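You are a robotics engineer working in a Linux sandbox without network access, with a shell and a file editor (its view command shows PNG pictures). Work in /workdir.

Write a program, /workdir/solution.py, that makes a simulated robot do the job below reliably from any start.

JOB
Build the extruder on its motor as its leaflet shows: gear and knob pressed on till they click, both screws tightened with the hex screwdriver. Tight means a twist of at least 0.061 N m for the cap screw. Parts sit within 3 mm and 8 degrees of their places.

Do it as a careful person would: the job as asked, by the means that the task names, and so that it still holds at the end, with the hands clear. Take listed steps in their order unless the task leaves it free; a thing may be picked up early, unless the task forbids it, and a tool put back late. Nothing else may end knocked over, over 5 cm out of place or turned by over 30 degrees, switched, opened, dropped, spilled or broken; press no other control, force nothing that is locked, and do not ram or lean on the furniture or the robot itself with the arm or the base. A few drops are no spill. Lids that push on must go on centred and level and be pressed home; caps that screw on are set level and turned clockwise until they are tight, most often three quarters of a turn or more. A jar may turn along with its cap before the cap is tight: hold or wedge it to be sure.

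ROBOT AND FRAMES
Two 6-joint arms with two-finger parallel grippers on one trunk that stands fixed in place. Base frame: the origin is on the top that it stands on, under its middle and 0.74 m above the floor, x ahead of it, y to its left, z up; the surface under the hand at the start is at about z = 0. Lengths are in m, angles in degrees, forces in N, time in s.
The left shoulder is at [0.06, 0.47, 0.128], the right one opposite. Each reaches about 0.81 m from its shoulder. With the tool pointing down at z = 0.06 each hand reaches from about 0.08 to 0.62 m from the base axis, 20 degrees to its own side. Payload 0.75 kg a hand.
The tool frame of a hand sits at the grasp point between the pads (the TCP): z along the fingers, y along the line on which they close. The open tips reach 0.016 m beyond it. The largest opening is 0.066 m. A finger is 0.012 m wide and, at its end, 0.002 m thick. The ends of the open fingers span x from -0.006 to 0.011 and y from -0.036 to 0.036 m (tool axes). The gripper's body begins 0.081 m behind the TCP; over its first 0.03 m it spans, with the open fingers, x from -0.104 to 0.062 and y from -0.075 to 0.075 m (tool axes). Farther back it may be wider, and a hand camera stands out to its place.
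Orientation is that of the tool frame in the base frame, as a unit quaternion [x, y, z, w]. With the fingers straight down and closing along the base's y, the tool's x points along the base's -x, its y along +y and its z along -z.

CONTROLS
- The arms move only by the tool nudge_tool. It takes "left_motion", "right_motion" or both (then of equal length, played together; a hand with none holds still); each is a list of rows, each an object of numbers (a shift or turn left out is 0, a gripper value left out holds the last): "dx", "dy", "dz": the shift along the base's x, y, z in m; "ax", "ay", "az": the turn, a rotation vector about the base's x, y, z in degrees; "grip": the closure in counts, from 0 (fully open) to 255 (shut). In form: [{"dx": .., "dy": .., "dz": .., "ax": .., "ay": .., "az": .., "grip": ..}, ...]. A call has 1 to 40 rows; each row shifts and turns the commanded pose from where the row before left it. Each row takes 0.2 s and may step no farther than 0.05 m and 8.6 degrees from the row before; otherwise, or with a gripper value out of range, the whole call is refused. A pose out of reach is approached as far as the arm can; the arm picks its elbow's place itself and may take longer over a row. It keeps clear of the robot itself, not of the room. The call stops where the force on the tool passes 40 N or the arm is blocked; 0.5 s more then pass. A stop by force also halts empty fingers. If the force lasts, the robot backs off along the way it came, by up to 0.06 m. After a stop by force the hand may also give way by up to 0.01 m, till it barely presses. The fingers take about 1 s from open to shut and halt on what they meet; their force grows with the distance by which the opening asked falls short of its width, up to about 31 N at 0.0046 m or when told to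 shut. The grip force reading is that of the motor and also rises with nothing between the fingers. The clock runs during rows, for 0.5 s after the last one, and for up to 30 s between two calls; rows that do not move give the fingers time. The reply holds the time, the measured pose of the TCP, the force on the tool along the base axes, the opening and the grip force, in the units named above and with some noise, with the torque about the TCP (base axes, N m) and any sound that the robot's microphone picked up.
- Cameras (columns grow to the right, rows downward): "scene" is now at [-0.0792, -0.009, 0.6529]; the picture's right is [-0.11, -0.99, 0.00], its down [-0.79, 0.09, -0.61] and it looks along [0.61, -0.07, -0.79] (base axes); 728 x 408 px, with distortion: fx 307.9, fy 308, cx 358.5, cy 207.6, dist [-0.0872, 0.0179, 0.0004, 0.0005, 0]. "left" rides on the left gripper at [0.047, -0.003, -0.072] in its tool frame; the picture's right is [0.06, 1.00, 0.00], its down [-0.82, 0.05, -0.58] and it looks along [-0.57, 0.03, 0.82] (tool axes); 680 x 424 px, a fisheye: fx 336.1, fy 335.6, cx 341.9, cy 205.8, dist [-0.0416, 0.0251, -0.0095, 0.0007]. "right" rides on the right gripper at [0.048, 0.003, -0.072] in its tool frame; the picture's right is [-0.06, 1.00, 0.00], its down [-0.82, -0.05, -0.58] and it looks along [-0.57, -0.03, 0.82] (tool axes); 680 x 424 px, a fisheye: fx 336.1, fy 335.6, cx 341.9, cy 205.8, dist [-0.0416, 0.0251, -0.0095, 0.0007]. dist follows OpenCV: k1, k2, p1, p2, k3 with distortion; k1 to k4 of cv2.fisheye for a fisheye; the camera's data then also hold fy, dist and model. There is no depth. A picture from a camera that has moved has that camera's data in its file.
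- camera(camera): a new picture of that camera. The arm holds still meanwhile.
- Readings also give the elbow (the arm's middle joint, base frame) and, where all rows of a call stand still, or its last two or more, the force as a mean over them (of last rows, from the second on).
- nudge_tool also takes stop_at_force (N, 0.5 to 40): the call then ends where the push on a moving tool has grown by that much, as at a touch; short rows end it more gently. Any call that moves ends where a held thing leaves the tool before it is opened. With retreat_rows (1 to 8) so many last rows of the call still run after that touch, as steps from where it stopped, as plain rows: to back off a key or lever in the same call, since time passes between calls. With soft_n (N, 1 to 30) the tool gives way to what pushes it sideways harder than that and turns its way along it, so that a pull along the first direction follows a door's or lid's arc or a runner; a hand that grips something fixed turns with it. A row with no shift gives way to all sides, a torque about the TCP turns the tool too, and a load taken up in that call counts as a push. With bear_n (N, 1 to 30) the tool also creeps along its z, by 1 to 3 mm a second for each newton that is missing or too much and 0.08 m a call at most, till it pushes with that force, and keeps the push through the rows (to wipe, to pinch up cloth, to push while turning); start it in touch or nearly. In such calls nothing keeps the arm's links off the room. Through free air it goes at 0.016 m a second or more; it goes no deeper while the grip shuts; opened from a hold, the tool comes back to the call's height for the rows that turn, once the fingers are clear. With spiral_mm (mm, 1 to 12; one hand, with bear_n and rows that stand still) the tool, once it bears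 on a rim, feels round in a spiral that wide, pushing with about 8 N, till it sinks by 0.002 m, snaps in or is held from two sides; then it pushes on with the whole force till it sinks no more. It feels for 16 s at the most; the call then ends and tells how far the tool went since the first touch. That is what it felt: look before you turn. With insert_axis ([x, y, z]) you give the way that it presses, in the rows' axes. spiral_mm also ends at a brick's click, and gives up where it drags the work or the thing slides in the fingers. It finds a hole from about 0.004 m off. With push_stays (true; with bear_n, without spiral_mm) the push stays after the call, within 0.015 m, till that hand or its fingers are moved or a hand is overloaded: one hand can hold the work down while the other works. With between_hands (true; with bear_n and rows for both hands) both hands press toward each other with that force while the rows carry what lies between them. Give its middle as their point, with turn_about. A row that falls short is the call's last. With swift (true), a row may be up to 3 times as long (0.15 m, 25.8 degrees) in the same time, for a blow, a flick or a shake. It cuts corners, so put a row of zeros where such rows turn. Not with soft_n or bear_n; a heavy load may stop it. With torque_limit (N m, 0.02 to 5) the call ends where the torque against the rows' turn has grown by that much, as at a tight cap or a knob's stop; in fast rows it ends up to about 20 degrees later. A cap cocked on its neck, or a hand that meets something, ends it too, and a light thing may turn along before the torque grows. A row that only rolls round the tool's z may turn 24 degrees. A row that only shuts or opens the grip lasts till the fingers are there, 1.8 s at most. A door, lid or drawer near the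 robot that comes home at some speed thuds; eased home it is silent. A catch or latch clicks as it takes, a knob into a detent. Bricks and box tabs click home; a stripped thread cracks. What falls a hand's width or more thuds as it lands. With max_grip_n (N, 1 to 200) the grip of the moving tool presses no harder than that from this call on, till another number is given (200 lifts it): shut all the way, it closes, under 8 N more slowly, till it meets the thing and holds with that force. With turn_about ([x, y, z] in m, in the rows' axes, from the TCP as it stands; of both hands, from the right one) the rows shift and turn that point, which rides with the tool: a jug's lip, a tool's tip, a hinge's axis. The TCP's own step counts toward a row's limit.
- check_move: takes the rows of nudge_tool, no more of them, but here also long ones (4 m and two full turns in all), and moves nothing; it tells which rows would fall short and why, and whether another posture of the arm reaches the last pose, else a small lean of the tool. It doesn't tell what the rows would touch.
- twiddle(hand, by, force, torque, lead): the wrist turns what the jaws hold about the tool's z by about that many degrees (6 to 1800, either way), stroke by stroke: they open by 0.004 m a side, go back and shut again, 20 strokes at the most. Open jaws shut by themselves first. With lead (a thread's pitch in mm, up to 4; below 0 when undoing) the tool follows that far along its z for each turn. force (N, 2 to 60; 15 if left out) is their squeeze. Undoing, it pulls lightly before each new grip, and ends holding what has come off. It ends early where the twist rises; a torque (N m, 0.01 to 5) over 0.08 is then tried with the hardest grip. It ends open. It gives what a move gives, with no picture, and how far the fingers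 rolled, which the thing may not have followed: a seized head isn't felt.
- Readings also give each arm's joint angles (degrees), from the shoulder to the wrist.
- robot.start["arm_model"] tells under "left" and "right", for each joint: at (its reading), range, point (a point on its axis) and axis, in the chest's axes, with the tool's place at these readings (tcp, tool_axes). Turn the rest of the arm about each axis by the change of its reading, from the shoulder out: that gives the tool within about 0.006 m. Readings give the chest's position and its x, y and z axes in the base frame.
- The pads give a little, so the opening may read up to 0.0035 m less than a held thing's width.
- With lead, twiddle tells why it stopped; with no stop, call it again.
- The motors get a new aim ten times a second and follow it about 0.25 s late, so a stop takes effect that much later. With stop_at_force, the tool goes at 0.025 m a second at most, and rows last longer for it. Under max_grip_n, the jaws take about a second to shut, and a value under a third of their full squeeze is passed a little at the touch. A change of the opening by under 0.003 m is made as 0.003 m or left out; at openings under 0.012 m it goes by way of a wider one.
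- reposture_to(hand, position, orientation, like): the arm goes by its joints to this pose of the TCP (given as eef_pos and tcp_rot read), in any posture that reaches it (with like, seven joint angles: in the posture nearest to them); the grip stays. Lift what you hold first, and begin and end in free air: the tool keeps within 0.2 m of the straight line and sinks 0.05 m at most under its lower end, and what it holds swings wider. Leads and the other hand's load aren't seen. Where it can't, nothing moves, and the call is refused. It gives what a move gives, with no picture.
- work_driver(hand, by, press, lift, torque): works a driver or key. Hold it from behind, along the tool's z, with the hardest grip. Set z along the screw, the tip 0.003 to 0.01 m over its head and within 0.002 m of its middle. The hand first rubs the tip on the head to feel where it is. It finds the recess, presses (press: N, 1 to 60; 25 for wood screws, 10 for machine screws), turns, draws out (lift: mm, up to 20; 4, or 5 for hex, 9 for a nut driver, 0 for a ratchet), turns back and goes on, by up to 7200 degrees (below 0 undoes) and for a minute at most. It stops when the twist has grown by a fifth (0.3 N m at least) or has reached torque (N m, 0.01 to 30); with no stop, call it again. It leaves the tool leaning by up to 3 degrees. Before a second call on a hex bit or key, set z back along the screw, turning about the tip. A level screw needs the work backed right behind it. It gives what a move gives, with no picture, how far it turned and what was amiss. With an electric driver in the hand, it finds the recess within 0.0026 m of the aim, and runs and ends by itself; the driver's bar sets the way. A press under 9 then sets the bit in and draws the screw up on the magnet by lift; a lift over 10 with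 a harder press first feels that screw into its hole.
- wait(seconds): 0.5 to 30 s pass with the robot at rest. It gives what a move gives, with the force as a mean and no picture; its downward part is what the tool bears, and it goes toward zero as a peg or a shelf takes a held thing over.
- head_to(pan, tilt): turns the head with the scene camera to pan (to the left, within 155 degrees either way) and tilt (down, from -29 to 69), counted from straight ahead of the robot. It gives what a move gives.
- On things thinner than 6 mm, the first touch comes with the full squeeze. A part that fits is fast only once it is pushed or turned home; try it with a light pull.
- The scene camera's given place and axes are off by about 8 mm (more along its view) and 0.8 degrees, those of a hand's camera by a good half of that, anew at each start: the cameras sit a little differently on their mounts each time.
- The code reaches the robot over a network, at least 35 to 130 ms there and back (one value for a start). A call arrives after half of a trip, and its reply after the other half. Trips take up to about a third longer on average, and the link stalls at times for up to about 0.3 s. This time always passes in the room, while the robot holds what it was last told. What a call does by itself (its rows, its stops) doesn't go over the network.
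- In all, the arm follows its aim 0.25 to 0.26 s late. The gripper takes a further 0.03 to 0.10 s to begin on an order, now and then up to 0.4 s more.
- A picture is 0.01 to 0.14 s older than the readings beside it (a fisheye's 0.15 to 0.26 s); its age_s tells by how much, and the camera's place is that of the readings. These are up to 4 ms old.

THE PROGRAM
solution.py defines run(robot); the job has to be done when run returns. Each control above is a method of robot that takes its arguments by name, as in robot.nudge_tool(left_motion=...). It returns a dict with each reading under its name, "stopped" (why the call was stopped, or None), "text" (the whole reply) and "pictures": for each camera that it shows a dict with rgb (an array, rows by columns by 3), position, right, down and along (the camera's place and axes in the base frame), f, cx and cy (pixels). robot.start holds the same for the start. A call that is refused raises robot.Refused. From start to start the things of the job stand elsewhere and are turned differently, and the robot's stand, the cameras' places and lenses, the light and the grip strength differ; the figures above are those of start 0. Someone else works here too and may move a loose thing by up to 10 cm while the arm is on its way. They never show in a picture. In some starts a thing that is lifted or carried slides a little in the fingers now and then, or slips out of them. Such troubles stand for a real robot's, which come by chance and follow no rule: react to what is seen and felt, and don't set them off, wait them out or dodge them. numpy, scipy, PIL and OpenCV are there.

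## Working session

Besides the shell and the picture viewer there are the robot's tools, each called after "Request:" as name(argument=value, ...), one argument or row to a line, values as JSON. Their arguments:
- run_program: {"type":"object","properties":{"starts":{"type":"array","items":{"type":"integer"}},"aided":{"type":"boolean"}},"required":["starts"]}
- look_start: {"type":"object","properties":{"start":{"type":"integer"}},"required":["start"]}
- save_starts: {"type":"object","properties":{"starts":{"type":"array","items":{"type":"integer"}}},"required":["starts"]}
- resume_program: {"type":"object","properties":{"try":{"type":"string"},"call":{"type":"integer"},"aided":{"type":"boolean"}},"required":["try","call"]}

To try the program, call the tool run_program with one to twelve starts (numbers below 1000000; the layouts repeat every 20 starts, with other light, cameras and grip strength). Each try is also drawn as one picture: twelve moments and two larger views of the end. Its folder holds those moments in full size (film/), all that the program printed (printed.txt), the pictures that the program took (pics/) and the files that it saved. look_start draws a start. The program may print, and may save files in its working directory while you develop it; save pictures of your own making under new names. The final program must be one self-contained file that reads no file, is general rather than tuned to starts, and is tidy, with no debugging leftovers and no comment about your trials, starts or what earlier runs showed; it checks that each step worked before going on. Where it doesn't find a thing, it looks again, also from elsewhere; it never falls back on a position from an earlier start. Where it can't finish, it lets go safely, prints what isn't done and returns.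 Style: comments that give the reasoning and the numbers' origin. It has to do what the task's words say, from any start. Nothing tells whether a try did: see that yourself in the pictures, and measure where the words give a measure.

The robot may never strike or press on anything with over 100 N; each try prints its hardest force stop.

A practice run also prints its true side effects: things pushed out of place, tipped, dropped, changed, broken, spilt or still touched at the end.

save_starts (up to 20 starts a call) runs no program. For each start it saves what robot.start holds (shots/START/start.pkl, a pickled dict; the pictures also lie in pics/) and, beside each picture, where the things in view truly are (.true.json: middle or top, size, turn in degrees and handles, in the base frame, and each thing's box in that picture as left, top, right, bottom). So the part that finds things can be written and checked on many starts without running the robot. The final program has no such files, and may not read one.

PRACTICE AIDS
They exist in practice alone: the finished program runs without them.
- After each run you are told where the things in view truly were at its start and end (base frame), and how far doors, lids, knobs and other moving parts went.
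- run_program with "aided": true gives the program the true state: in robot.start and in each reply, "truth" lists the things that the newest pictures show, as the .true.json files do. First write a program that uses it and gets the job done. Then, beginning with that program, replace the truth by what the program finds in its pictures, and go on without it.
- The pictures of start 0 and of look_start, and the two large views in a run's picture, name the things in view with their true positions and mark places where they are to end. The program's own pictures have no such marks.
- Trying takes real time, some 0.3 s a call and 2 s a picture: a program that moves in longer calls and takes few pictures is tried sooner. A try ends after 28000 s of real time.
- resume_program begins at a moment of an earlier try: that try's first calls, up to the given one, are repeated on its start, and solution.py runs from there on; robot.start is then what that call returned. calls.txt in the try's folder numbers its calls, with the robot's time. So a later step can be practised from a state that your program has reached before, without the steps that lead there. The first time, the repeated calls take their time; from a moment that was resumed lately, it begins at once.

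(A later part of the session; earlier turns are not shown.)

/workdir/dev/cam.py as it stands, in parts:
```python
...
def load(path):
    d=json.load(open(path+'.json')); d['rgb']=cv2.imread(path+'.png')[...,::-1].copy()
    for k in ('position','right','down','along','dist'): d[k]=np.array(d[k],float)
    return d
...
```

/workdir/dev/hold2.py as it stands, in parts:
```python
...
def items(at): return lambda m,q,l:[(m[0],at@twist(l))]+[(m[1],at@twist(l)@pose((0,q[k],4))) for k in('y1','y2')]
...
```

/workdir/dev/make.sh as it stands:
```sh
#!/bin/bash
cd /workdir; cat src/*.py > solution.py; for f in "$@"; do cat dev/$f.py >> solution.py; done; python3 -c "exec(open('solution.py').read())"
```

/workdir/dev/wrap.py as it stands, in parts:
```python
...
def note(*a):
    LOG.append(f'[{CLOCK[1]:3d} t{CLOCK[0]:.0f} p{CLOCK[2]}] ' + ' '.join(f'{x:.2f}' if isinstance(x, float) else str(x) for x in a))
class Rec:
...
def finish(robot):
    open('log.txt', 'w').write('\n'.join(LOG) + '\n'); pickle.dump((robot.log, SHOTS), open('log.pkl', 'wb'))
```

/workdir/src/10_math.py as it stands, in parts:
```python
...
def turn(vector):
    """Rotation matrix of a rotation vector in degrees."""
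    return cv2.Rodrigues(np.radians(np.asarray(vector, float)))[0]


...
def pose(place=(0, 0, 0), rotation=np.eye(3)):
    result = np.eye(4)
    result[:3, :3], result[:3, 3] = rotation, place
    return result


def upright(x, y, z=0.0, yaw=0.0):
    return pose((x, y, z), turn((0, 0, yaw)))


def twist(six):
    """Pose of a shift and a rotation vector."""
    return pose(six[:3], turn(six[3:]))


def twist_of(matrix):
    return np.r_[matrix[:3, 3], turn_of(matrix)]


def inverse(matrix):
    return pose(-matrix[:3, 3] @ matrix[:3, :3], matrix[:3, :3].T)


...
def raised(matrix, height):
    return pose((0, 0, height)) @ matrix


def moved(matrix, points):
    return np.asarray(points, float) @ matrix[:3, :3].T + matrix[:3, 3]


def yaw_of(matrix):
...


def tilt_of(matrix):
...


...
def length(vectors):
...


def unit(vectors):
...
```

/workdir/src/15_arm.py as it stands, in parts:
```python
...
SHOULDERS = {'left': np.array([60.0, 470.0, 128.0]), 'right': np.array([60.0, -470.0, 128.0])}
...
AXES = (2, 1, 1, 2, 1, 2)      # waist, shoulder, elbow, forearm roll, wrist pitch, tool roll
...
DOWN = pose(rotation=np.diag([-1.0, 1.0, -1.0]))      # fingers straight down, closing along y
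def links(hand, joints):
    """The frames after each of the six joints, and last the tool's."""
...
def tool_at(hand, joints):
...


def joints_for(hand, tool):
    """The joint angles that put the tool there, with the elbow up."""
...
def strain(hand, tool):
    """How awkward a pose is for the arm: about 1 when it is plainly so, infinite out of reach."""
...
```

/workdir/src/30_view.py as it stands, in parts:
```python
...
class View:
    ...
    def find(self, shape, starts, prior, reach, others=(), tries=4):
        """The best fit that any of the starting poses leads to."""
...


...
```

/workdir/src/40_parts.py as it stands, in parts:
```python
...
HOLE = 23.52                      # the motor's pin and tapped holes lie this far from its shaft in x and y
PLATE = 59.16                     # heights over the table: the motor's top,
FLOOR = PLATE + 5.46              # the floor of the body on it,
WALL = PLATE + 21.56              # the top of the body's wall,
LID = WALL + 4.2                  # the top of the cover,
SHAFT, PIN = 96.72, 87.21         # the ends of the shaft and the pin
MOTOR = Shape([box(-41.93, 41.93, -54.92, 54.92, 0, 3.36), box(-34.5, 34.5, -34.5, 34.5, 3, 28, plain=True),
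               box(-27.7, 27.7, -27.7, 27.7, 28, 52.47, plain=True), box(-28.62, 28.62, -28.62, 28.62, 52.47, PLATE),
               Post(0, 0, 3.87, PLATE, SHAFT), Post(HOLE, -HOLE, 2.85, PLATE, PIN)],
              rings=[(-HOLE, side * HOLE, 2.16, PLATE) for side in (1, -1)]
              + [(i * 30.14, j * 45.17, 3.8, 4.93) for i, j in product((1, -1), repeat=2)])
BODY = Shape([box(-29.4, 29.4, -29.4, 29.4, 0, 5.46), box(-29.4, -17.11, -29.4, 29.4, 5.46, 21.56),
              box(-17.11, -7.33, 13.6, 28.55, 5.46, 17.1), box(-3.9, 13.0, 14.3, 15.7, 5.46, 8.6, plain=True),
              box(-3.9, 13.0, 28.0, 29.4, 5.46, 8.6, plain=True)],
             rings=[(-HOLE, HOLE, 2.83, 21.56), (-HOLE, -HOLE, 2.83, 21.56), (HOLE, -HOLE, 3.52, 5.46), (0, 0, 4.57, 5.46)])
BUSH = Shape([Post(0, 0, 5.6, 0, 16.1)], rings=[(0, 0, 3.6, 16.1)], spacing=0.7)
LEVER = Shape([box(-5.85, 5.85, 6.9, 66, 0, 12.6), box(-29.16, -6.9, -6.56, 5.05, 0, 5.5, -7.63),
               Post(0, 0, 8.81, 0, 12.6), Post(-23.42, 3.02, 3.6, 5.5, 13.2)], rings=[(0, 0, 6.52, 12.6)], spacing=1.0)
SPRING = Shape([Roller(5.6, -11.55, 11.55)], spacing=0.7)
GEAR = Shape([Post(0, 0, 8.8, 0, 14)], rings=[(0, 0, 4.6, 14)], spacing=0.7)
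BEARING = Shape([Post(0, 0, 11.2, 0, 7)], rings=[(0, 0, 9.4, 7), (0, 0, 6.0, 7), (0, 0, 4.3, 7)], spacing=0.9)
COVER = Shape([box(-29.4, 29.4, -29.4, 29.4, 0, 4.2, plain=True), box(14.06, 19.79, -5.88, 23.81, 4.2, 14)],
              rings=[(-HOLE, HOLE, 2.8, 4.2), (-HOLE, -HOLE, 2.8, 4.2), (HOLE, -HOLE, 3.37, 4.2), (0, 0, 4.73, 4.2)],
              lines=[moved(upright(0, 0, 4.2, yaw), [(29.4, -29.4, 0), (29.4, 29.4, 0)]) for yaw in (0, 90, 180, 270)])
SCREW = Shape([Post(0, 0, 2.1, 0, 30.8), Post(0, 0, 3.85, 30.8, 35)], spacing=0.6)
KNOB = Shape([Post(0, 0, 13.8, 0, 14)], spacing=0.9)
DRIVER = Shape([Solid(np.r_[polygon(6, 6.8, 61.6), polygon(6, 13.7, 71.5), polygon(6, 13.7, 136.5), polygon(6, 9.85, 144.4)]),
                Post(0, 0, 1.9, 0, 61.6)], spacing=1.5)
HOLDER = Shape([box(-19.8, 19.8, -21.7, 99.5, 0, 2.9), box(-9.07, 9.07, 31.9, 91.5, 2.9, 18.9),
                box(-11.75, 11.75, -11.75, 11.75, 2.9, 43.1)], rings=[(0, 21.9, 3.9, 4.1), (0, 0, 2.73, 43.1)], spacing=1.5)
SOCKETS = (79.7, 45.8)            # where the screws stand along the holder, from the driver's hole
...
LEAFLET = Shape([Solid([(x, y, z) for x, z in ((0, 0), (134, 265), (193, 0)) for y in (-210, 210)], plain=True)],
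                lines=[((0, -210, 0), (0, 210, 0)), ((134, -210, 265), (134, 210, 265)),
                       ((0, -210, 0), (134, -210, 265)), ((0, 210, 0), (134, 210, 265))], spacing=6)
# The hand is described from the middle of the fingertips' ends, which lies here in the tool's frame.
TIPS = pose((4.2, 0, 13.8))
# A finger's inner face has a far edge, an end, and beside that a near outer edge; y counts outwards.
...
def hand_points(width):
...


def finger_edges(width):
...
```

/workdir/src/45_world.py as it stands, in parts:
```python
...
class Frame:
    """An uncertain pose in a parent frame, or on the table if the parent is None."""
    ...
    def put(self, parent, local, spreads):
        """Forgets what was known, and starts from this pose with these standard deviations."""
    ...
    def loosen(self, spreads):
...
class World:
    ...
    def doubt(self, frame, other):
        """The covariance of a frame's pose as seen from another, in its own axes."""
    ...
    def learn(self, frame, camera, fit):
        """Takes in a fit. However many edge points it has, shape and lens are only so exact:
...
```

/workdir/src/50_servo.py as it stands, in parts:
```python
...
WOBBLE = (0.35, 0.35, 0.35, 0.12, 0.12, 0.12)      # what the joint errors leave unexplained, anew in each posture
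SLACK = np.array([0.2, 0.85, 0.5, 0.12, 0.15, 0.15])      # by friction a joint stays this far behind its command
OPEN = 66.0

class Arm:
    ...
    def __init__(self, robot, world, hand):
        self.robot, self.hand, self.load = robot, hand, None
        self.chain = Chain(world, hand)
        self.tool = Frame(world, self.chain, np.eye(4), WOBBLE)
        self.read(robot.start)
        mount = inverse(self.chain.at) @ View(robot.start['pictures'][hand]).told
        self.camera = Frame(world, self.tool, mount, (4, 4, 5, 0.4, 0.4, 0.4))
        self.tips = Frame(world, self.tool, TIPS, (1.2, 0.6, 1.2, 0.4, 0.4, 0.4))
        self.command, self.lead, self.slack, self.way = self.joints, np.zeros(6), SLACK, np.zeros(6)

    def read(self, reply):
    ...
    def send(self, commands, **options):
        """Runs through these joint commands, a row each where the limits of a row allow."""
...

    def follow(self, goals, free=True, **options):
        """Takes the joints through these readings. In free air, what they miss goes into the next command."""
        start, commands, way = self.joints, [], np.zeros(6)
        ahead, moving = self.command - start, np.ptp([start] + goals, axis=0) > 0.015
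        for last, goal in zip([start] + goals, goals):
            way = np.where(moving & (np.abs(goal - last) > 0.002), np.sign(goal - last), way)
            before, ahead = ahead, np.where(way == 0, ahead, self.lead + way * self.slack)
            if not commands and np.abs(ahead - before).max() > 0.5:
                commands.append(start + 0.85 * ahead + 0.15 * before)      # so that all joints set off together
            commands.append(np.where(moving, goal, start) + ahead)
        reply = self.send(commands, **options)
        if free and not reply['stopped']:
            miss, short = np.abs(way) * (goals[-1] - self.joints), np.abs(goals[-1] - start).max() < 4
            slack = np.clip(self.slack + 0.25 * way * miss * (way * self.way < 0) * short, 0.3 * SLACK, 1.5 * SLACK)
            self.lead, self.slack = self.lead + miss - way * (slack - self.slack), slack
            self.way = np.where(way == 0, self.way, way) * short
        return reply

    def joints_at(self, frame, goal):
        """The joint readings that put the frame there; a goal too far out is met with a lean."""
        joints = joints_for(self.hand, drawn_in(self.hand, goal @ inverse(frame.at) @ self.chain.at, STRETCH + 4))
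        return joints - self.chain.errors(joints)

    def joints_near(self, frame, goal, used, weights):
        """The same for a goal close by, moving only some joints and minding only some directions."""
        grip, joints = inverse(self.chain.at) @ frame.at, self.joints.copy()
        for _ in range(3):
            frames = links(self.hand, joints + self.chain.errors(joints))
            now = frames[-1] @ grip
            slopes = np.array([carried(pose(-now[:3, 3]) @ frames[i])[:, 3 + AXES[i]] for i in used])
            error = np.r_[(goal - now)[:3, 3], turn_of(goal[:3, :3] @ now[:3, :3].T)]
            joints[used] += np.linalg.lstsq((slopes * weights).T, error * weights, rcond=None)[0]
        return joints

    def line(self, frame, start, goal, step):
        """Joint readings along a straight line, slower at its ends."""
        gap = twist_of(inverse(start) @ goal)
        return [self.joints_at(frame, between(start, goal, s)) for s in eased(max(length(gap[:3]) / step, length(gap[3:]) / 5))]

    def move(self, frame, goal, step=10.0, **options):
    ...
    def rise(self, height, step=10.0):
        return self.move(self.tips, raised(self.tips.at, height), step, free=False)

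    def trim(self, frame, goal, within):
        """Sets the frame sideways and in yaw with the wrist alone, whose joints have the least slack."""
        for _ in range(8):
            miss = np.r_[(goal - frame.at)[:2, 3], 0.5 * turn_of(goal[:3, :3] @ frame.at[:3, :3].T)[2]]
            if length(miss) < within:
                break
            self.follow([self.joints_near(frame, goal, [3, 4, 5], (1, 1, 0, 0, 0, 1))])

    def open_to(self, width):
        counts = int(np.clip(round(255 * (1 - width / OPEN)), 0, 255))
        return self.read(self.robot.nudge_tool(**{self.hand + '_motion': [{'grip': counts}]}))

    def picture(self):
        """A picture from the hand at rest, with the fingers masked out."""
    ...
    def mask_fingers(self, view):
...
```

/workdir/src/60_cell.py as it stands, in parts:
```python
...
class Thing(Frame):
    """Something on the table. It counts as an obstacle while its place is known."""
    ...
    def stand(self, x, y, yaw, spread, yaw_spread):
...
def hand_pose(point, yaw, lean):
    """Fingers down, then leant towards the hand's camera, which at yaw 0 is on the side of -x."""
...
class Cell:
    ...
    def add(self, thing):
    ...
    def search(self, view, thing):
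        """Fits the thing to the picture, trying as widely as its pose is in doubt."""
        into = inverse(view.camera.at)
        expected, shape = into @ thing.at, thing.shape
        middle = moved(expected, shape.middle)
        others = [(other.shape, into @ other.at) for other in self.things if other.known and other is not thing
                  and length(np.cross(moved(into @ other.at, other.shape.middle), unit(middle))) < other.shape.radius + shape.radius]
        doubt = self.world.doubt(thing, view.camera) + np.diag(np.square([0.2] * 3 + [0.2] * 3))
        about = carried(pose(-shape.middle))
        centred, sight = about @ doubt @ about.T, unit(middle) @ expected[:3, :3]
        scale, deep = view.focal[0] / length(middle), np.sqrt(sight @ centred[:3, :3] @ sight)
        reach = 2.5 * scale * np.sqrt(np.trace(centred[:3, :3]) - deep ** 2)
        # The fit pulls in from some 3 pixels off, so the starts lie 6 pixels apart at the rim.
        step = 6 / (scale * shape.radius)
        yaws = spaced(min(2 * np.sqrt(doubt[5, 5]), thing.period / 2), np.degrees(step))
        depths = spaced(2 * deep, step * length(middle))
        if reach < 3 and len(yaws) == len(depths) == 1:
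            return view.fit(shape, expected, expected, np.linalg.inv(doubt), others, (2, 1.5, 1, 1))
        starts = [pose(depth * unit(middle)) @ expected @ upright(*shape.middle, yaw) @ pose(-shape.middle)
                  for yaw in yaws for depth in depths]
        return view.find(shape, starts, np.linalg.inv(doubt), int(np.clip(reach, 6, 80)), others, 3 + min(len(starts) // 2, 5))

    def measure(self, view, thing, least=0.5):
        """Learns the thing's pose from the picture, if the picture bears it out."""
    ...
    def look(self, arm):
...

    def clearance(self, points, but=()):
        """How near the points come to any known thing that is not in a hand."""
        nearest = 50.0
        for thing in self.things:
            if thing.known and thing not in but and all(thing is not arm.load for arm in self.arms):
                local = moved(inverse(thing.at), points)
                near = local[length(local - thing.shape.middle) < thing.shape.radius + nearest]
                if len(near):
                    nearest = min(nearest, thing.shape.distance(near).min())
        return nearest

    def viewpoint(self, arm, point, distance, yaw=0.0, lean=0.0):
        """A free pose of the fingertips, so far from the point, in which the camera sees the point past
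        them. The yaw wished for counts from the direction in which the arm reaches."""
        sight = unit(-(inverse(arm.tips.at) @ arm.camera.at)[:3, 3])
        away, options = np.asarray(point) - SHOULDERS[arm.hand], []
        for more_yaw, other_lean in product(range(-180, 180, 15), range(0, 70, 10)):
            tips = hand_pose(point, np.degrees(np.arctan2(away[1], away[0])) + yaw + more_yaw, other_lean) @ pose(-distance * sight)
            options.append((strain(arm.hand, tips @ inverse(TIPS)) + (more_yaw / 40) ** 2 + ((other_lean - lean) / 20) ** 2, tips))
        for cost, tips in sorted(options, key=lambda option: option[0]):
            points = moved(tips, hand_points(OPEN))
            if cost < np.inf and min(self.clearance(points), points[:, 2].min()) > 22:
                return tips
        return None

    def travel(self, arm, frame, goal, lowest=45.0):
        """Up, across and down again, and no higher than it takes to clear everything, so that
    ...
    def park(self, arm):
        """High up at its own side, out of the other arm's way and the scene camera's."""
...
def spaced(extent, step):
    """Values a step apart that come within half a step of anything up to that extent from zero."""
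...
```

View /workdir/dev/a.png

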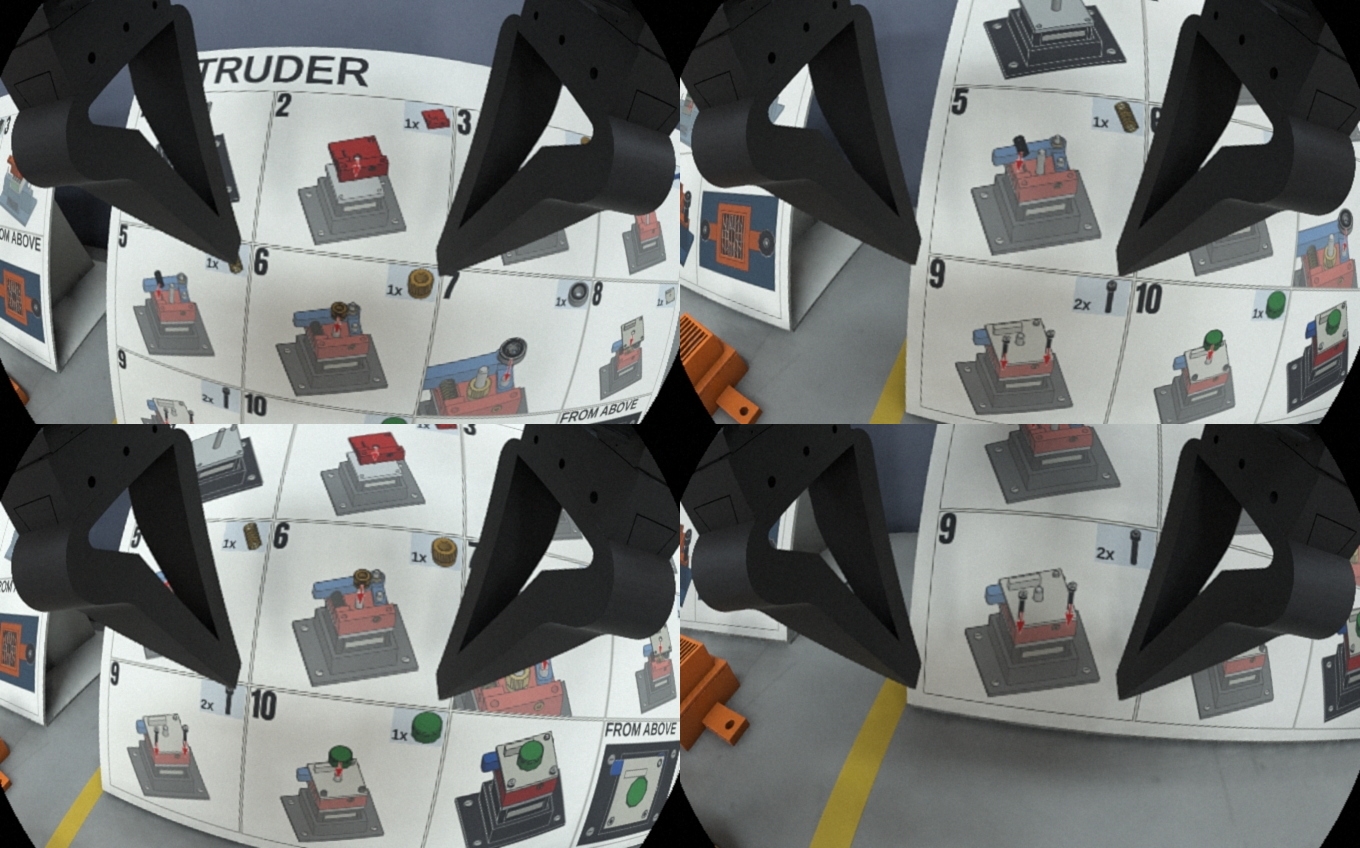

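```bash
cd /workdir && python3 - <<'E'
s=open('src/15_arm.py').read()
if 'def droop' not in s:
    s+='''

def droop(hand, joints):
    """How far past its command each joint comes to rest under the weight of the links beyond it."""
    frames, torques = links(hand, joints), np.zeros(6)
    for link, centre, kilos in ((1, (20, 0, 200), 0.8), (2, (0, 0, 100), 0.32), (3, (0, 0, 250), 0.41), (5, (-10, 0, 85), 1.0)):
        for joint, frame in enumerate(frames[:link + 1]):
            lever = (moved(frames[link], centre) - frame[:3, 3]) / 1000
            torques[joint] += np.cross(lever, (0, 0, -9.81 * kilos)) @ frame[:3, AXES[joint]]
    return torques * (0, 0.13, 0.12, 0.47, 0, 0)      # degrees for each N m, from commands against readings
'''
open('src/15_arm.py','w').write(s)
s=open('src/50_servo.py').read()
a=s.index('    def follow('); b=s.index('    def joints_at(')
s=s[:a]+'''    def aim(self, joints, way):
        """The command that brings the joints to these readings, moving that way."""
        return joints - droop(self.hand, joints) + self.lead + way * SLACK

    def follow(self, goals, **options):
        commands = []
        for last, goal in zip([self.joints] + goals, goals):
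            self.way = np.where(np.abs(goal - last) > 0.02, np.sign(goal - last), self.way)
            commands.append(self.aim(goal, self.way))
        return self.send(commands, **options)

'''+s[b:]
a=s.index('    def joints_near('); b=s.index('    def line(')
s=s[:a]+s[b:]
a=s.index('    def trim('); b=s.index('    def open_to(')
s=s[:a]+s[b:]
s=s.replace("step, free=False)","step)").replace("np.array([0.2, 0.85, 0.5, 0.12, 0.15, 0.15])","np.array([0.11, 0.65, 0.5, 0.2, 0.23, 0.22])")
s=s.replace("        self.command, self.lead, self.slack, self.way = self.joints, np.zeros(6), SLACK, np.zeros(6)",
"        self.command = joints_for(hand, raised(self.chain.at, 6.5))      # at rest the tool hangs this far below it\n        self.lead, self.way = np.zeros(6), np.zeros(6)")
open('src/50_servo.py','w').write(s)
E
sed -i 's/TIPS = pose((4.2, 0, 13.8))/TIPS = pose((3.8, 0, 14.5))/' src/40_parts.py
cat > dev/exp5.py <<'E'

def run(robot):
    robot = Rec(robot)
    try: go(robot)
    finally: finish(robot)
def go(robot):
    cell = Cell(robot); arm = cell.arms[0]; cell.park(cell.arms[1])
    rng = np.random.default_rng(0)
    x = robot.start['truth'][0]['centre'][0]
    far = abs(x - 0.194) > 0.002
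    p = np.array((366, -50, 135) if far else (300, -130, 135)); az = np.degrees(np.arctan2(p[1] + 470, p[0] - 60)); B = turn((0, 0, az))
    G = hand_pose(p, az + 15, 12) if far else hand_pose(p, 0, 0)
    cell.travel(arm, arm.tips, raised(G, 10)); note('travel miss', twist_of(inverse(raised(G, 10)) @ arm.tips.at))
    def show(tag, E):
        E = np.array(E) @ B
        note(tag, 'rms', np.sqrt((E[2:] ** 2).mean(0)))
        for k in range(3): note('    ', 'rtz'[k], ' '.join('%3d' % round(10 * e) for e in E[:, k]))
    def stroke(goal, height, runup, rows, gain):
        target, above = arm.joints_at(arm.tips, goal), arm.joints_at(arm.tips, raised(goal, height))
        way = np.where(target - above > -0.1, 1.0, -1.0)
        back = target - way * np.maximum(np.abs(target - above), runup)
        mid = above + 0.3 * (target - above)
        c = [arm.aim(back, -way)] * 2 + [arm.aim(back + s * (mid - back), way) for s in (0.3, 1.0)] + [arm.aim(mid + (i + 1) / rows * (target - mid), way) for i in range(rows)]
        arm.send(c); arm.way = way
        arm.lead = arm.lead + gain * (target - arm.joints)
        return (arm.tips.at - goal)[:3, 3]
    for height, runup, rows in ((10, (0.6, 1, .8, .8, .8, 1), 3), (10, (0.6, 1, 1.5, .8, 1.5, 1), 1), (16, (1.2, 1, 2, 2, 2, 2), 2), (8, (0.3, 1, .4, .4, .4, .5), 4)):
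        E = []
        for i in range(12): E.append(stroke(pose((*rng.normal(size=2) * 0.5, 0)) @ G, height, np.array(runup), rows, 1.0 if i == 0 else 0.4))
        show(f'stroke {height} {runup} {rows} lead {arm.lead} way {arm.way}', E)
    for mode in ('centre+shoulder', 'shoulder', 'line'):
        E = []
        for i in range(8):
            stroke(pose((*rng.normal(size=2) * 0.5, 0)) @ G, 10, np.array((0.6, 1, .8, .8, .8, 1)), 3, 0.4)
            a = arm.tips.at; q = arm.joints.copy(); c = arm.command.copy()
            if mode == 'line':
                d = arm.joints_at(arm.tips, raised(a, -8)) - q
            else:
                d = np.eye(6)[1] * np.degrees(8 / length((a[:3, 3] - SHOULDERS['right'])[:2]))
            if mode[0] == 'c': c = np.where(np.arange(6) == 1, c, arm.aim(q, 0))
            pred = tool_at('right', q + d) @ TIPS
            arm.send([c + s * d for s in (0, .25, .5, .75, 1)])
            e = (arm.tips.at - pred)[:3, 3]; E.append(e)
        show(f'descent {mode}', E)
E
dev/make.sh wrap exp5
```

```text
(no output)
```

Request:
run_program(
  starts=[0,2],
  aided=true,
)

```text
start 0: the program ran to its end; ended at 184 s after 98 calls; force stops 0; side effects: none; picture: runs/011_start0/film.png
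truly, at the start (base frame, m): extruder body middle [0.194, 0.198, 0.011], turned 122.0 degrees; pivot bush middle [0.176, -0.125, 0.008], turned -98.0 degrees; tension lever middle [0.178, -0.06, 0.007], turned 172.0 degrees; idler bearing middle [0.347, -0.175, 0.004], turned 35.0 degrees; extruder cover middle [0.258, 0.056, 0.007], turned -93.0 degrees; pressure spring middle [0.293, -0.184, 0.005], turned 12.0 degrees; cap screw middle [0.345, -0.25, 0.022], turned 90.0 degrees; cap screw middle [0.345, -0.284, 0.022], turned 90.0 degrees; drive gear middle [0.194, 0.001, 0.007], turned -158.0 degrees; feed knob middle [0.307, -0.401, 0.007], turned 174.0 degrees; hex screwdriver middle [0.343, -0.331, 0.076], turned -90.0 degrees; extruder leaflet middle [0.508, 0.002, 0.133], turned -94.0 degrees; spent cartridge middle [0.292, 0.286, 0.028], turned -78.0 degrees; spring rest middle [0.245, -0.32, 0.003], turned -90.0 degrees; fan hood middle [0.39, 0.38, 0.02], turned -96.0 degrees; new cartridge middle [0.261, 0.383, 0.028], turned -155.0 degrees
truly, at the end (base frame, m): extruder body middle [0.194, 0.198, 0.011], turned 122.0 degrees; pivot bush middle [0.176, -0.125, 0.008], turned -98.0 degrees; tension lever middle [0.178, -0.06, 0.007], turned 172.0 degrees; idler bearing middle [0.347, -0.175, 0.004], turned 35.0 degrees; extruder cover middle [0.258, 0.056, 0.007], turned -93.0 degrees; pressure spring middle [0.293, -0.184, 0.005], turned 12.0 degrees; cap screw middle [0.345, -0.25, 0.022], turned 90.0 degrees; cap screw middle [0.345, -0.284, 0.022], turned 90.0 degrees; drive gear middle [0.194, 0.001, 0.007], turned -158.0 degrees; feed knob middle [0.307, -0.401, 0.007], turned 174.0 degrees; hex screwdriver middle [0.343, -0.331, 0.076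], turned -90.0 degrees; spring rest middle [0.245, -0.32, 0.003], turned -90.0 degrees; extruder leaflet middle [0.508, 0.002, 0.133], turned -94.0 degrees; new cartridge middle [0.261, 0.383, 0.028], turned -155.0 degrees; spent cartridge middle [0.292, 0.286, 0.028], turned -78.0 degrees; fan hood middle [0.39, 0.38, 0.02], turned -96.0 degrees

start 2: the program ran to its end; ended at 187 s after 98 calls; force stops 0; side effects: none; picture: runs/011_start2/film.png
truly, at the start (base frame, m): extruder body middle [0.206, 0.043, 0.011], turned 143.0 degrees; pivot bush middle [0.407, 0.047, 0.008], turned 16.0 degrees; tension lever middle [0.184, -0.112, 0.007], turned -13.0 degrees; idler bearing middle [0.398, -0.13, 0.004], turned -71.0 degrees; extruder cover middle [0.358, 0.253, 0.007], turned 175.0 degrees; pressure spring middle [0.45, -0.005, 0.005], turned 74.0 degrees; cap screw middle [0.395, -0.2, 0.022], turned 90.0 degrees; cap screw middle [0.395, -0.234, 0.022], turned 90.0 degrees; drive gear middle [0.343, 0.081, 0.007], turned 169.0 degrees; feed knob middle [0.42, -0.058, 0.007], turned 17.0 degrees; hex screwdriver middle [0.393, -0.281, 0.076], turned -90.0 degrees; spring rest middle [0.295, -0.27, 0.003], turned -90.0 degrees; spent cartridge middle [0.342, 0.336, 0.028], turned -78.0 degrees; extruder leaflet middle [0.609, 0.034, 0.133], turned -86.0 degrees; new cartridge middle [0.311, 0.433, 0.028], turned -155.0 degrees; fan hood middle [0.44, 0.43, 0.02], turned -96.0 degrees
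truly, at the end (base frame, m): extruder body middle [0.206, 0.043, 0.011], turned 143.0 degrees; pivot bush middle [0.407, 0.047, 0.008], turned 16.0 degrees; tension lever middle [0.184, -0.112, 0.007], turned -13.0 degrees; idler bearing middle [0.398, -0.13, 0.004], turned -71.0 degrees; extruder cover middle [0.358, 0.253, 0.007], turned 175.0 degrees; pressure spring middle [0.45, -0.005, 0.005], turned 74.0 degrees; cap screw middle [0.395, -0.2, 0.022], turned 90.0 degrees; cap screw middle [0.395, -0.234, 0.022], turned 90.0 degrees; drive gear middle [0.343, 0.081, 0.007], turned 169.0 degrees; feed knob middle [0.42, -0.058, 0.007], turned 17.0 degrees; hex screwdriver middle [0.393, -0.281, 0.076], turned -90.0 degrees; extruder leaflet middle [0.609, 0.034, 0.133], turned -86.0 degrees; spring rest middle [0.295, -0.27, 0.003], turned -90.0 degrees; spent cartridge middle [0.342, 0.336, 0.028], turned -78.0 degrees; new cartridge middle [0.311, 0.433, 0.028], turned -155.0 degrees; fan hood middle [0.44, 0.43, 0.02], turned -96.0 degrees
```

```bash
cd /workdir && cat runs/011_start0/log.txt runs/011_start2/log.txt | cut -d']' -f2-
```

```text
 travel miss [ 0.9  -1.36  1.35 -0.92 -0.8   0.11]
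 stroke 10 (0.6, 1, 0.8, 0.8, 0.8, 1) 3 lead [-0.03  0.94 -1.24 -0.01  1.27 -0.13] way [ 1.  1.  1.  1. -1.  1.] rms [0.41 0.7  0.67]
      r  -5  -7  -6  -3   0  -1   5  -2   0  -4   6  -6
      t   1   3   1  -7 -11   7  -4  11   1   7   4  -8
      z -14  10  11   5   2   2   9  -1  -3  13  -5   3
 stroke 10 (0.6, 1, 1.5, 0.8, 1.5, 1) 1 lead [ 0.    0.9  -0.79  0.07  0.98 -0.13] way [ 1.  1.  1.  1. -1.  1.] rms [0.61 0.68 0.61]
      r  -2   2   4   9   2   6   3  -6   4  -5   0  12
      t  -5   4 -10   5  -2  13   3  -9  -8   3   2  -4
      z  20 -19 -12  -2   5   8  -1   7   3   2   0   8
 stroke 16 (1.2, 1, 2, 2, 2, 2) 2 lead [-0.06  0.98 -1.07  0.21  1.19 -0.15] way [ 1.  1.  1.  1. -1.  1.] rms [0.71 0.69 0.56]
      r  -5   5 -12   9  11  -3  -3  -5   0   7  -8  -4
      t  -6   2   7   2  12   0   2 -10   5   5   2 -11
      z -16  14  -8  -2  14   2   5  -3  -1   2  -3  -1
 stroke 8 (0.3, 1, 0.4, 0.4, 0.4, 0.5) 4 lead [-0.07  0.82 -0.8   0.04  0.96 -0.24] way [ 1.  1.  1.  1. -1.  1.] rms [0.46 0.61 0.5 ]
      r   2   1   1  13  -5  -3   2   1  -2  -1   0  -1
      t   3  -3  -1   0  -1   1   7  -5  12  -9   3   7
      z   9  -7  -3  -1  -2  -6  -1   6   8  -7   3  -6
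 descent centre+shoulder rms [0.36 0.36 0.93]
      r  -2  -7  -4   1  -2   2  -6  -3
      t   2   0  -3  -3  -6  -1  -2  -4
      z  -8   2  -3  12   9  15  -6   2
 descent shoulder rms [0.47 1.11 1.58]
      r  -2  -2  -4  -1  -6  -3  -8   0
      t   5   2  10  12   7  20   2   4
      z -18  -6  -4  -5 -35 -14  -5  -1
 descent line rms [0.73 0.24 0.42]
      r  -2   8  -2  10 -11  -4   2  -9
      t   2   6   3   0   2  -1   4  -1
      z   8   0   6   0   4  -6   1   4
 travel miss [-0.08  1.24 -1.85 -0.67 -0.6   0.24]
 stroke 10 (0.6, 1, 0.8, 0.8, 0.8, 1) 3 lead [ 0.4   0.41 -0.27 -1.24  0.22  0.72] way [ 1.  1.  1.  1. -1. -1.] rms [0.33 0.53 0.66]
      r  -6  -1   1   0  -2  -2   4   4  -3   0   3   7
      t  11  -8  -4  -2  -3  14  -4  -2  -1   2   4  -5
      z  26  -8  -1   3   4   3   9  -3 -15  -2  -2   9
 stroke 10 (0.6, 1, 1.5, 0.8, 1.5, 1) 1 lead [ 0.51  0.47 -0.2  -1.31  0.11  0.71] way [ 1.  1.  1.  1. -1. -1.] rms [0.52 0.43 0.57]
      r   4  -7  -3  -5   4  -7  -2   9   0   3  -8   3
      t  -5  -1   7   5   5  -4  -4  -3   0  -5  -3  -2
      z   6   5  -1  -5  12  -2  -1   0   6  -6  -8   3
 stroke 16 (1.2, 1, 2, 2, 2, 2) 2 lead [ 0.38  0.62 -0.36 -1.17  0.07  0.91] way [ 1.  1.  1.  1. -1. -1.] rms [0.33 0.6  0.39]
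      r  -3   0  -5   0   5   0  -2   0  -1  -6   0  -3
      t   5  -2   7  -1   2  -2   3   0  -1 -12  12  -2
      z  -5   2   3   3   5   1  -1  -1   6   6  -3  -4
 stroke 8 (0.3, 1, 0.4, 0.4, 0.4, 0.5) 4 lead [ 0.47  0.92 -0.79 -1.15  0.35  0.62] way [ 1.  1.  1.  1. -1.  1.] rms [0.46 0.38 0.44]
      r   0  -4  -1  -3  -7   0   5  -6  -3  -5   6  -3
      t  -6   2   0  -6   1  -5   5  -5   4  -2  -3   2
      z   3  -3   3   1 -11   0   6   4   1   1  -1  -3
 descent centre+shoulder rms [0.65 0.46 2.1 ]
      r   3  -2 -11  -8   6  -6   2   2
      t  -2   3   2  -5  -4  -6  -4  -5
      z   3   5 -32  13  23  14   7  26
 descent shoulder rms [0.64 0.74 1.4 ]
      r  -1  -6  -6 -13   4   2  -3  -3
      t   9   7   5   7  -1  -3   6  14
      z  -9  -5  -7 -28   3  12 -14  -3
 descent line rms [0.4  0.14 1.07]
      r  -6  -2  -2   5   2  -3  -7   2
      t   3  -2   2  -1  -2  -1   1  -1
      z -16   0   6  22  -3 -10  -3   7
```

```bash
cd /workdir && python3 - <<'E'
s=open('src/50_servo.py').read()
s=s.replace("        self.command = joints_for(hand, raised","        self.grip = Frame(world, self.tips, np.eye(4), np.zeros(6))\n        self.command = joints_for(hand, raised")
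s=s.replace("    def open_to(",'''    def stroke(self, frame, goal, height, depth=0.0):
        """Backs off by that height and comes down on the goal, or that deep past it, every joint with a
        run-up from a fixed side, so that friction takes the same toll each time."""
        end, above = (self.joints_at(frame, raised(goal, z)) for z in (-depth, height))
        way = np.where(end - above > -0.1, 1.0, -1.0)
        back = above - way * np.maximum(RUN_UP - np.abs(end - above), 0)
        clear = self.joints_at(frame, raised(frame.at, max(0.0, goal[2, 3] + 0.6 * height - frame.at[2, 3])))
        commands = [self.aim(clear, np.sign(clear - self.joints) * (np.abs(clear - self.joints) > 0.1))]
        commands += [self.aim(back, -way)] * 2
        rows = int((height + depth) / 3.5) + 1
        commands += [self.aim(above + (end - above) * s, way) for s in np.linspace(0.1, 1, rows + 1)]
        self.way = way
        self.send(commands)
        return end - self.joints

    def settle(self, frame, goal, within, height=8.0):
        """Strokes till the frame rests that near the goal sideways, learning from each miss."""
        for gain in (1.0, 0.5, 0.4, 0.4, 0.4):
            self.lead = self.lead + gain * self.stroke(frame, goal, height)
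            if length((frame.at - goal)[:2, 3]) < within and abs((frame.at - goal)[2, 3]) < 1.5:
                break

    def open_to(''')
s=s.replace("OPEN = 66.0","RUN_UP = np.array([0.35, 1.0, 0.5, 0.45, 0.5, 0.6])      # enough to break each joint loose\nOPEN = 66.0")
open('src/50_servo.py','w').write(s)
E
cat > src/70_build.py <<'E'


# ---------------------------------------------------------------------------------------------
# Taking parts and putting them in
# ---------------------------------------------------------------------------------------------

ROUND = 15      # a round part looks the same at any yaw; holds on it are tried in these steps


class Part(Thing):
    """A loose part. Its seat is a pose in its base's frame, and it meets its pin or hole so high
    above that. A hold is the point between the pads' middles, how far the fingertips reach past it,
    the yaw of the closing line and the part's width there."""

    def __init__(self, cell, name, shape, period, base, seat, entry, holds, rest=0.0, drop=0.0, press=False):
        super().__init__(cell.world, name, shape, period, rest)
        self.base, self.seat, self.entry, self.holds, self.drop, self.press = base, seat, entry, holds, drop, press
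        self.seated = False
        cell.add(self)

    def turns(self):
        return [upright(0, 0, 0, yaw) for yaw in range(0, 360, self.period)]


class Plan:
    """How to take a part: the fingertips' pose in its frame, and the turns about its own axis at
    which it is taken and put in."""

    def __init__(self, cost, arm, hold, width, take, put):
        self.cost, self.arm, self.hold, self.width, self.take, self.put = cost, arm, hold, width, take, put


class Builder(Cell):
    def __init__(self, robot):
        super().__init__(robot)
        self.motor = motor = self.add(Thing(self.world, 'motor', MOTOR))
        self.leaflet = self.add(Thing(self.world, 'leaflet', LEAFLET))
        self.holder = self.add(Thing(self.world, 'holder', HOLDER))
        self.driver = self.add(Thing(self.world, 'driver', DRIVER, 60))
        self.body = body = Part(self, 'body', BODY, 360, motor, pose((0, 0, PLATE)), SHAFT - PLATE,
                                [((-23.3, 0, 14), 8, 0, 58.8), ((-23.3, -17, 15), 6, 90, 12.3)])
        self.bush = Part(self, 'bush', BUSH, ROUND, motor, pose((HOLE, -HOLE, FLOOR)), PIN - FLOOR, [((0, 0, 11), 6, 0, 11.2)])
        self.lever = lever = Part(self, 'lever', LEVER, 360, motor, upright(HOLE, -HOLE, FLOOR, 0.7), 16.1,
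                                  [((0, 0, 10), 2.6, 90, 17.6), ((0, 42, 8), 4, 90, 11.7)])
        self.spring = Part(self, 'spring', SPRING, 180, motor, pose((5.2, 21.9, FLOOR + 5.6)), 11.6, [((0, 0, 0), 2, 0, 11.2)], rest=5.6)
        self.gear = Part(self, 'gear', GEAR, ROUND, motor, pose((0, 0, FLOOR)), SHAFT - FLOOR, [((0, 0, 10), 4.5, 0, 18.2)], press=True)
        self.bearing = Part(self, 'bearing', BEARING, ROUND, lever, pose((-23.42, 3.02, 5.5)), 8.3, [((0, 0, 4.5), 2.7, 0, 22.4)], drop=2)
        self.cover = Part(self, 'cover', COVER, 360, motor, pose((0, 0, WALL)), SHAFT - WALL,
                          [((16.9, 9, 10.5), 4, 0, 29.7), ((16.9, 14, 10.5), 4, 90, 5.7)])
        self.screws = [Part(self, 'screw', SCREW, ROUND, motor, pose((-HOLE, side * HOLE, PLATE)), LID - PLATE,
                            [((0, 0, 33), 5, 0, 7.7)]) for side in (-1, 1)]
        self.knob = Part(self, 'knob', KNOB, ROUND, motor, pose((0, 0, LID + 0.5)), SHAFT - LID - 0.5, [((0, 0, 9), 4.5, 0, 27.8)], press=True)

    def fixed(self):
        return [self.motor] + [thing for thing in self.things if getattr(thing, 'seated', False)]

    def observe(self, arm, things):
        """Takes a picture and learns from it about these things. Gives those that it bore out."""
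        view = self.look(arm)
        return [thing for thing in things if self.measure(view, thing)]

    def calibrate(self, arm):
        """Looks at the motor from several sides, which shows how the joints and the camera's mount err."""
        for distance, yaw, lean in ((155, 0, 0), (125, -70, 0), (125, 70, 0), (115, 0, 35)):
            tips = self.viewpoint(arm, moved(self.motor.at, (0, 0, 45)), distance, yaw, lean)
            self.travel(arm, arm.tips, tips)
            view = arm.picture()
            at = inverse(arm.camera.at) @ arm.tips.at
            starts = [pose(depth * unit(at[:3, 3])) @ at for depth in (0, -4, 4, -8, 8)]
            fit = view.find(finger_edges(arm.width), starts, np.linalg.inv(self.world.doubt(arm.tips, arm.camera) + 0.04 * np.eye(6)), 40)
            note('   fingers', fit.score)
            if fit.score > 0.75:
                self.world.learn(arm.tips, arm.camera, fit)
            arm.mask_fingers(view)
            self.measure(view, self.motor)

    # Planning a hold

    def awkward(self, arm, tips, width, but, rise=0.0):
        """The cost of having the fingers there at that opening, and of coming down from so much higher."""
        cost = max(strain(arm.hand, raised(tips, z) @ inverse(TIPS)) for z in (0, rise))
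        if cost < np.inf:
            points = moved(tips, hand_points(width))
            # The fingertips are placed within a millimetre or two, the hand's body less well.
            margins = 0.04 * length(points - tips[:3, 3])
            room = self.clearance(points, but, margins)
            cost += np.inf if min(room, (points[:, 2] - margins).min()) < 0.3 else 4 / room ** 2
        return cost

    def plans(self, part, goal, rise):
        for arm, (rank, (point, depth, yaw, width)), lean in product(self.arms, enumerate(part.holds), (0, 12, -12, 24, -24, 36)):
            for flip in (0, 180)[:1 + (part.period == 360)]:
                hold = hand_pose(point, yaw + flip, lean) @ pose((0, 0, depth))
                ends = []
                for at, opening, height in ((part.at, min(width + 12, OPEN), 40), (goal, width + 4, rise)):
                    costs = [self.awkward(arm, at @ t @ hold, opening, [part], height) for t in part.turns()]
                    ends.append((min(costs), part.turns()[np.argmin(costs)]))
                yield Plan(ends[0][0] + ends[1][0] + 0.7 * rank + (lean / 20) ** 2, arm, hold, width, ends[0][1], ends[1][1])

    # Taking

    def take(self, part, plan):
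        arm = plan.arm
        for other in self.arms:
            if other is not arm:
                self.park(other)
        part.local = part.local @ plan.take
        top = part.shape.corners[:, 2].max() - plan.hold[2, 3] + 7
        self.travel(arm, arm.tips, raised(part.at @ plan.hold, top + 25))
        arm.open_to(min(plan.width + 12, OPEN))
        if not self.observe(arm, [part]):
            return False
        arm.move(arm.tips, raised(part.at @ plan.hold, top + 3))
        arm.settle(arm.tips, raised(part.at @ plan.hold, top), 1.2)
        if not self.observe(arm, [part]):
            return False
        for gain in (0.7, 0.5, 0.5):
            goal = part.at @ plan.hold
            miss = arm.stroke(arm.tips, goal, top + 4)
            off = twist_of(inverse(goal) @ arm.tips.at)
            note('take miss', off)
            if np.all(np.abs(off[:3]) < (1.3, 1.6, 1.0)):
                break
            arm.lead = arm.lead + gain * miss
        self.observe(arm, [part])
        off = twist_of(inverse(part.at @ plan.hold) @ arm.tips.at)
        arm.open_to(0)
        note('took', part.name, off, 'width', arm.width)
        if not -4 < arm.width - plan.width < 2:
            return False
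        # The squeeze centres the part and sets it square to the pads.
        arm.grip.put(arm.tips, np.eye(4), (0.7, 0.25, 0.7, 0.7, 1.5, 0.7))
        part.put(arm.grip, inverse(plan.hold @ twist(off * (1, 0, 1, 0, 1, 0))), np.zeros(6))
        arm.load = part
        arm.rise(30)
        seen = self.observe(arm, [part])
        note('held', twist_of(arm.grip.local), arm.width)
        return bool(seen)

    # Putting in

    def insert(self, part, plan):
        arm = plan.arm
        seat = lambda height: raised(part.base.at @ part.seat @ plan.put, height)
        self.travel(arm, part, seat(max(part.entry + 15, SHAFT + 8 - seat(0)[2, 3])))
        arm.grip.loosen((0.3, 0.05, 0.3, 0.1, 0.7, 0.1))
        self.observe(arm, self.fixed() + [part])
        arm.move(part, seat(part.entry + 8))
        for attempt in range(12):
            if attempt % 3 == 0:
                arm.settle(part, seat(part.entry + 3), 0.9)
                self.observe(arm, self.fixed() + [part])
                note('grip', twist_of(arm.grip.local), 'doubt', np.sqrt(np.diag(self.world.doubt(part, part.base))))
            miss = arm.stroke(part, seat(part.entry), 10, 4)
            off = twist_of(inverse(seat(part.entry)) @ part.at)
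            note('tap', off, arm.force)
            if off[2] < -2:
                break
            arm.grip.loosen((0.15, 0.03, 0.15, 0.1, 0.5, 0.1))
        else:
            return False
        arm.move(part, seat(part.drop - 1), 4)
        note('down', twist_of(inverse(seat(0)) @ part.at), arm.force)
        self.observe(arm, [])
        if part.press:
            reply = arm.read(self.robot.nudge_tool(**{arm.hand + '_motion': [{}] * 10}, bear_n=22))
            note('pressed', twist_of(inverse(seat(0)) @ part.at), arm.force, list(reply))
        arm.open_to(plan.width + 4)
        arm.load = None
        part.put(part.base, part.seat @ plan.put, (0.5, 0.5, 0.5, 0.3, 0.3, 1.5))
        part.seated = True
        arm.rise(45)
        arm.open_to(OPEN)
        self.observe(arm, self.fixed())
        note('placed', part.name, twist_of(inverse(part.seat) @ part.local @ inverse(plan.put)))
        return True
E
python3 - <<'E'
s=open('/workdir/src/60_cell.py').read()
a=s.index("    def clearance("); b=s.index("    def viewpoint(")
s=s[:a]+'''    def clearance(self, points, but=(), margins=0.0):
        """How near the points, less their margins, come to any known thing that is not in a hand."""
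        nearest, margins = 50.0, np.broadcast_to(margins, len(points))
        for thing in self.things:
            if thing.known and thing not in but and all(thing is not arm.load for arm in self.arms):
                local = moved(inverse(thing.at), points)
                near = length(local - thing.shape.middle) - margins < thing.shape.radius + nearest
                if near.any():
                    nearest = min(nearest, (thing.shape.distance(local[near]) - margins[near]).min())
        return nearest

'''+s[b:]
s=s.replace("yaws = spaced(min(2 * np.sqrt(doubt[5, 5]), thing.period / 2), np.degrees(step))","yaws = spaced(min(2 * np.sqrt(doubt[5, 5]), thing.period / 2) * (thing.period > ROUND), np.degrees(step))")
open('/workdir/src/60_cell.py','w').write(s)
E
cat > dev/aid.py <<'E'

NAMES = dict(body='extruder body', bush='pivot bush', lever='tension lever', spring='pressure spring', gear='drive gear', bearing='idler bearing', cover='extruder cover', knob='feed knob')
def from_truth(cell, truth):
    T = lambda n: [t for t in truth if t['name'] == n]
    d = 1000 * np.array(T('hex screwdriver')[0]['centre'])
    cell.motor.stand(d[0] - 50, d[1] + 251, 0, 6, 2)
    cell.holder.stand(d[0] + 2, d[1] + 1, 0, 6, 2)
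    cell.driver.put(cell.holder, pose((0, 0, 3.3)), (.5, .5, .3, 2, 2, 10)); cell.driver.known = True
    for s, y in zip(cell.screws, SOCKETS): s.put(cell.holder, pose((0, y, 4)), (.3, .3, .2, 1, 1, 0)); s.known = True
    t = T('extruder leaflet')[0]
    cell.leaflet.stand(*moved(upright(*1000 * np.array(t['centre']), t['yaw'] + 90), (-96.5, 0, 0))[:2], t['yaw'] + 90, 6, 2)
    for k, n in NAMES.items():
        for t in T(n):
            at = upright(*1000 * np.array(t['centre'][:2]), 0, t['yaw'] + 90)
            getattr(cell, k).stand(*moved(at, (10.4, -29, 0) if k == 'lever' else (0, 0, 0))[:2], t['yaw'] + 90, 5, 4)
def run(robot):
    robot = Rec(robot)
    try: go(robot)
    finally: finish(robot)
E
cat > dev/exp6.py <<'E'
def go(robot):
    cell = Builder(robot); from_truth(cell, robot.start['truth'])
    for arm in cell.arms: cell.park(arm)
    for arm in cell.arms[::-1]:
        cell.calibrate(arm); cell.park(arm)
    for part in (cell.body, cell.bush, cell.lever, cell.spring, cell.gear, cell.bearing, cell.cover, *cell.screws):
        t = time.process_time()
        plan = min(cell.plans(part, part.base.at @ part.seat, part.entry + 15), key=lambda p: p.cost)
        note('PLAN', part.name, plan.arm.hand, plan.cost, 'hold', twist_of(plan.hold @ inverse(DOWN)), yaw_of(plan.take), yaw_of(plan.put), time.process_time() - t)
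        if plan.cost == np.inf or not cell.take(part, plan) or not cell.insert(part, plan): print('failed', part.name); break
E
cat > dev/plantest.py <<'E'
from lib import *
exec(open('wrap.py').read()); exec(open('aid.py').read())
class R: pass
for st in map(int,sys.argv[1:]):
    r=R(); r.start=pickle.load(open(f'../shots/{st}/start.pkl','rb'))
    truth=[t for f in glob.glob(f'../shots/{st}/pics/*.true.json') for t in json.load(open(f))['things']]
    cell=Builder(r)
    try: from_truth(cell,truth)
    except IndexError: print(st,'no truth'); continue
    out=[]
    for part in (cell.body, cell.bush, cell.lever, cell.spring, cell.gear, cell.bearing, cell.cover, *cell.screws, cell.knob):
        if part.known:
            t=time.process_time(); p=min(cell.plans(part, part.base.at @ part.seat, part.entry + 15), key=lambda p: p.cost)
            out.append(f'{part.name} {p.arm.hand[0]} {p.cost:.1f} w{p.width:.0f} l{tilt_of(p.hold@DOWN):.0f}')
        part.put(part.base,part.seat,np.zeros(6)); part.known=part.seated=True
    print(st,' | '.join(out), f'{time.process_time()-t:.1f}s')
E
cd dev && time python3 plantest.py 0 2 3 6
```

```text
0 body l 3.5 w59 l24 | bush r 0.2 w11 l0 | lever r 0.5 w18 l0 | spring r inf w11 l0 | gear r 19.8 w18 l12 | bearing r inf w22 l0 | cover r 1.1 w30 l12 | screw r 1.2 w8 l0 | screw r inf w8 l0 | knob r 0.6 w28 l0 0.5s
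2 body r 0.8 w59 l0 | bush l 2.0 w11 l24 | lever r 0.5 w18 l0 | spring r inf w11 l0 | gear r 22.4 w18 l12 | bearing r inf w22 l0 | cover l 1.6 w30 l12 | screw r 1.2 w8 l0 | screw r inf w8 l0 | knob r 0.9 w28 l12 0.6s
3 body l 0.8 w59 l0 | bush r 2.3 w11 l12 | lever l 0.2 w18 l0 | spring r inf w11 l0 | gear l 19.9 w18 l12 | bearing r inf w22 l0 | cover l 0.1 w30 l0 | screw r 5.1 w8 l12 | screw r inf w8 l0 | knob l 2.3 w28 l24 0.5s
6 body l 0.2 w59 l0 | bush r 0.4 w11 l0 | lever l 1.2 w18 l0 | spring r inf w11 l0 | gear l 20.4 w18 l12 | bearing r inf w22 l0 | cover l 0.2 w30 l0 | screw r 1.2 w8 l0 | screw r inf w8 l0 | knob l 0.3 w28 l0 0.7s
real	0m15.178s
user	0m15.205s
sys	0m0.064s
```

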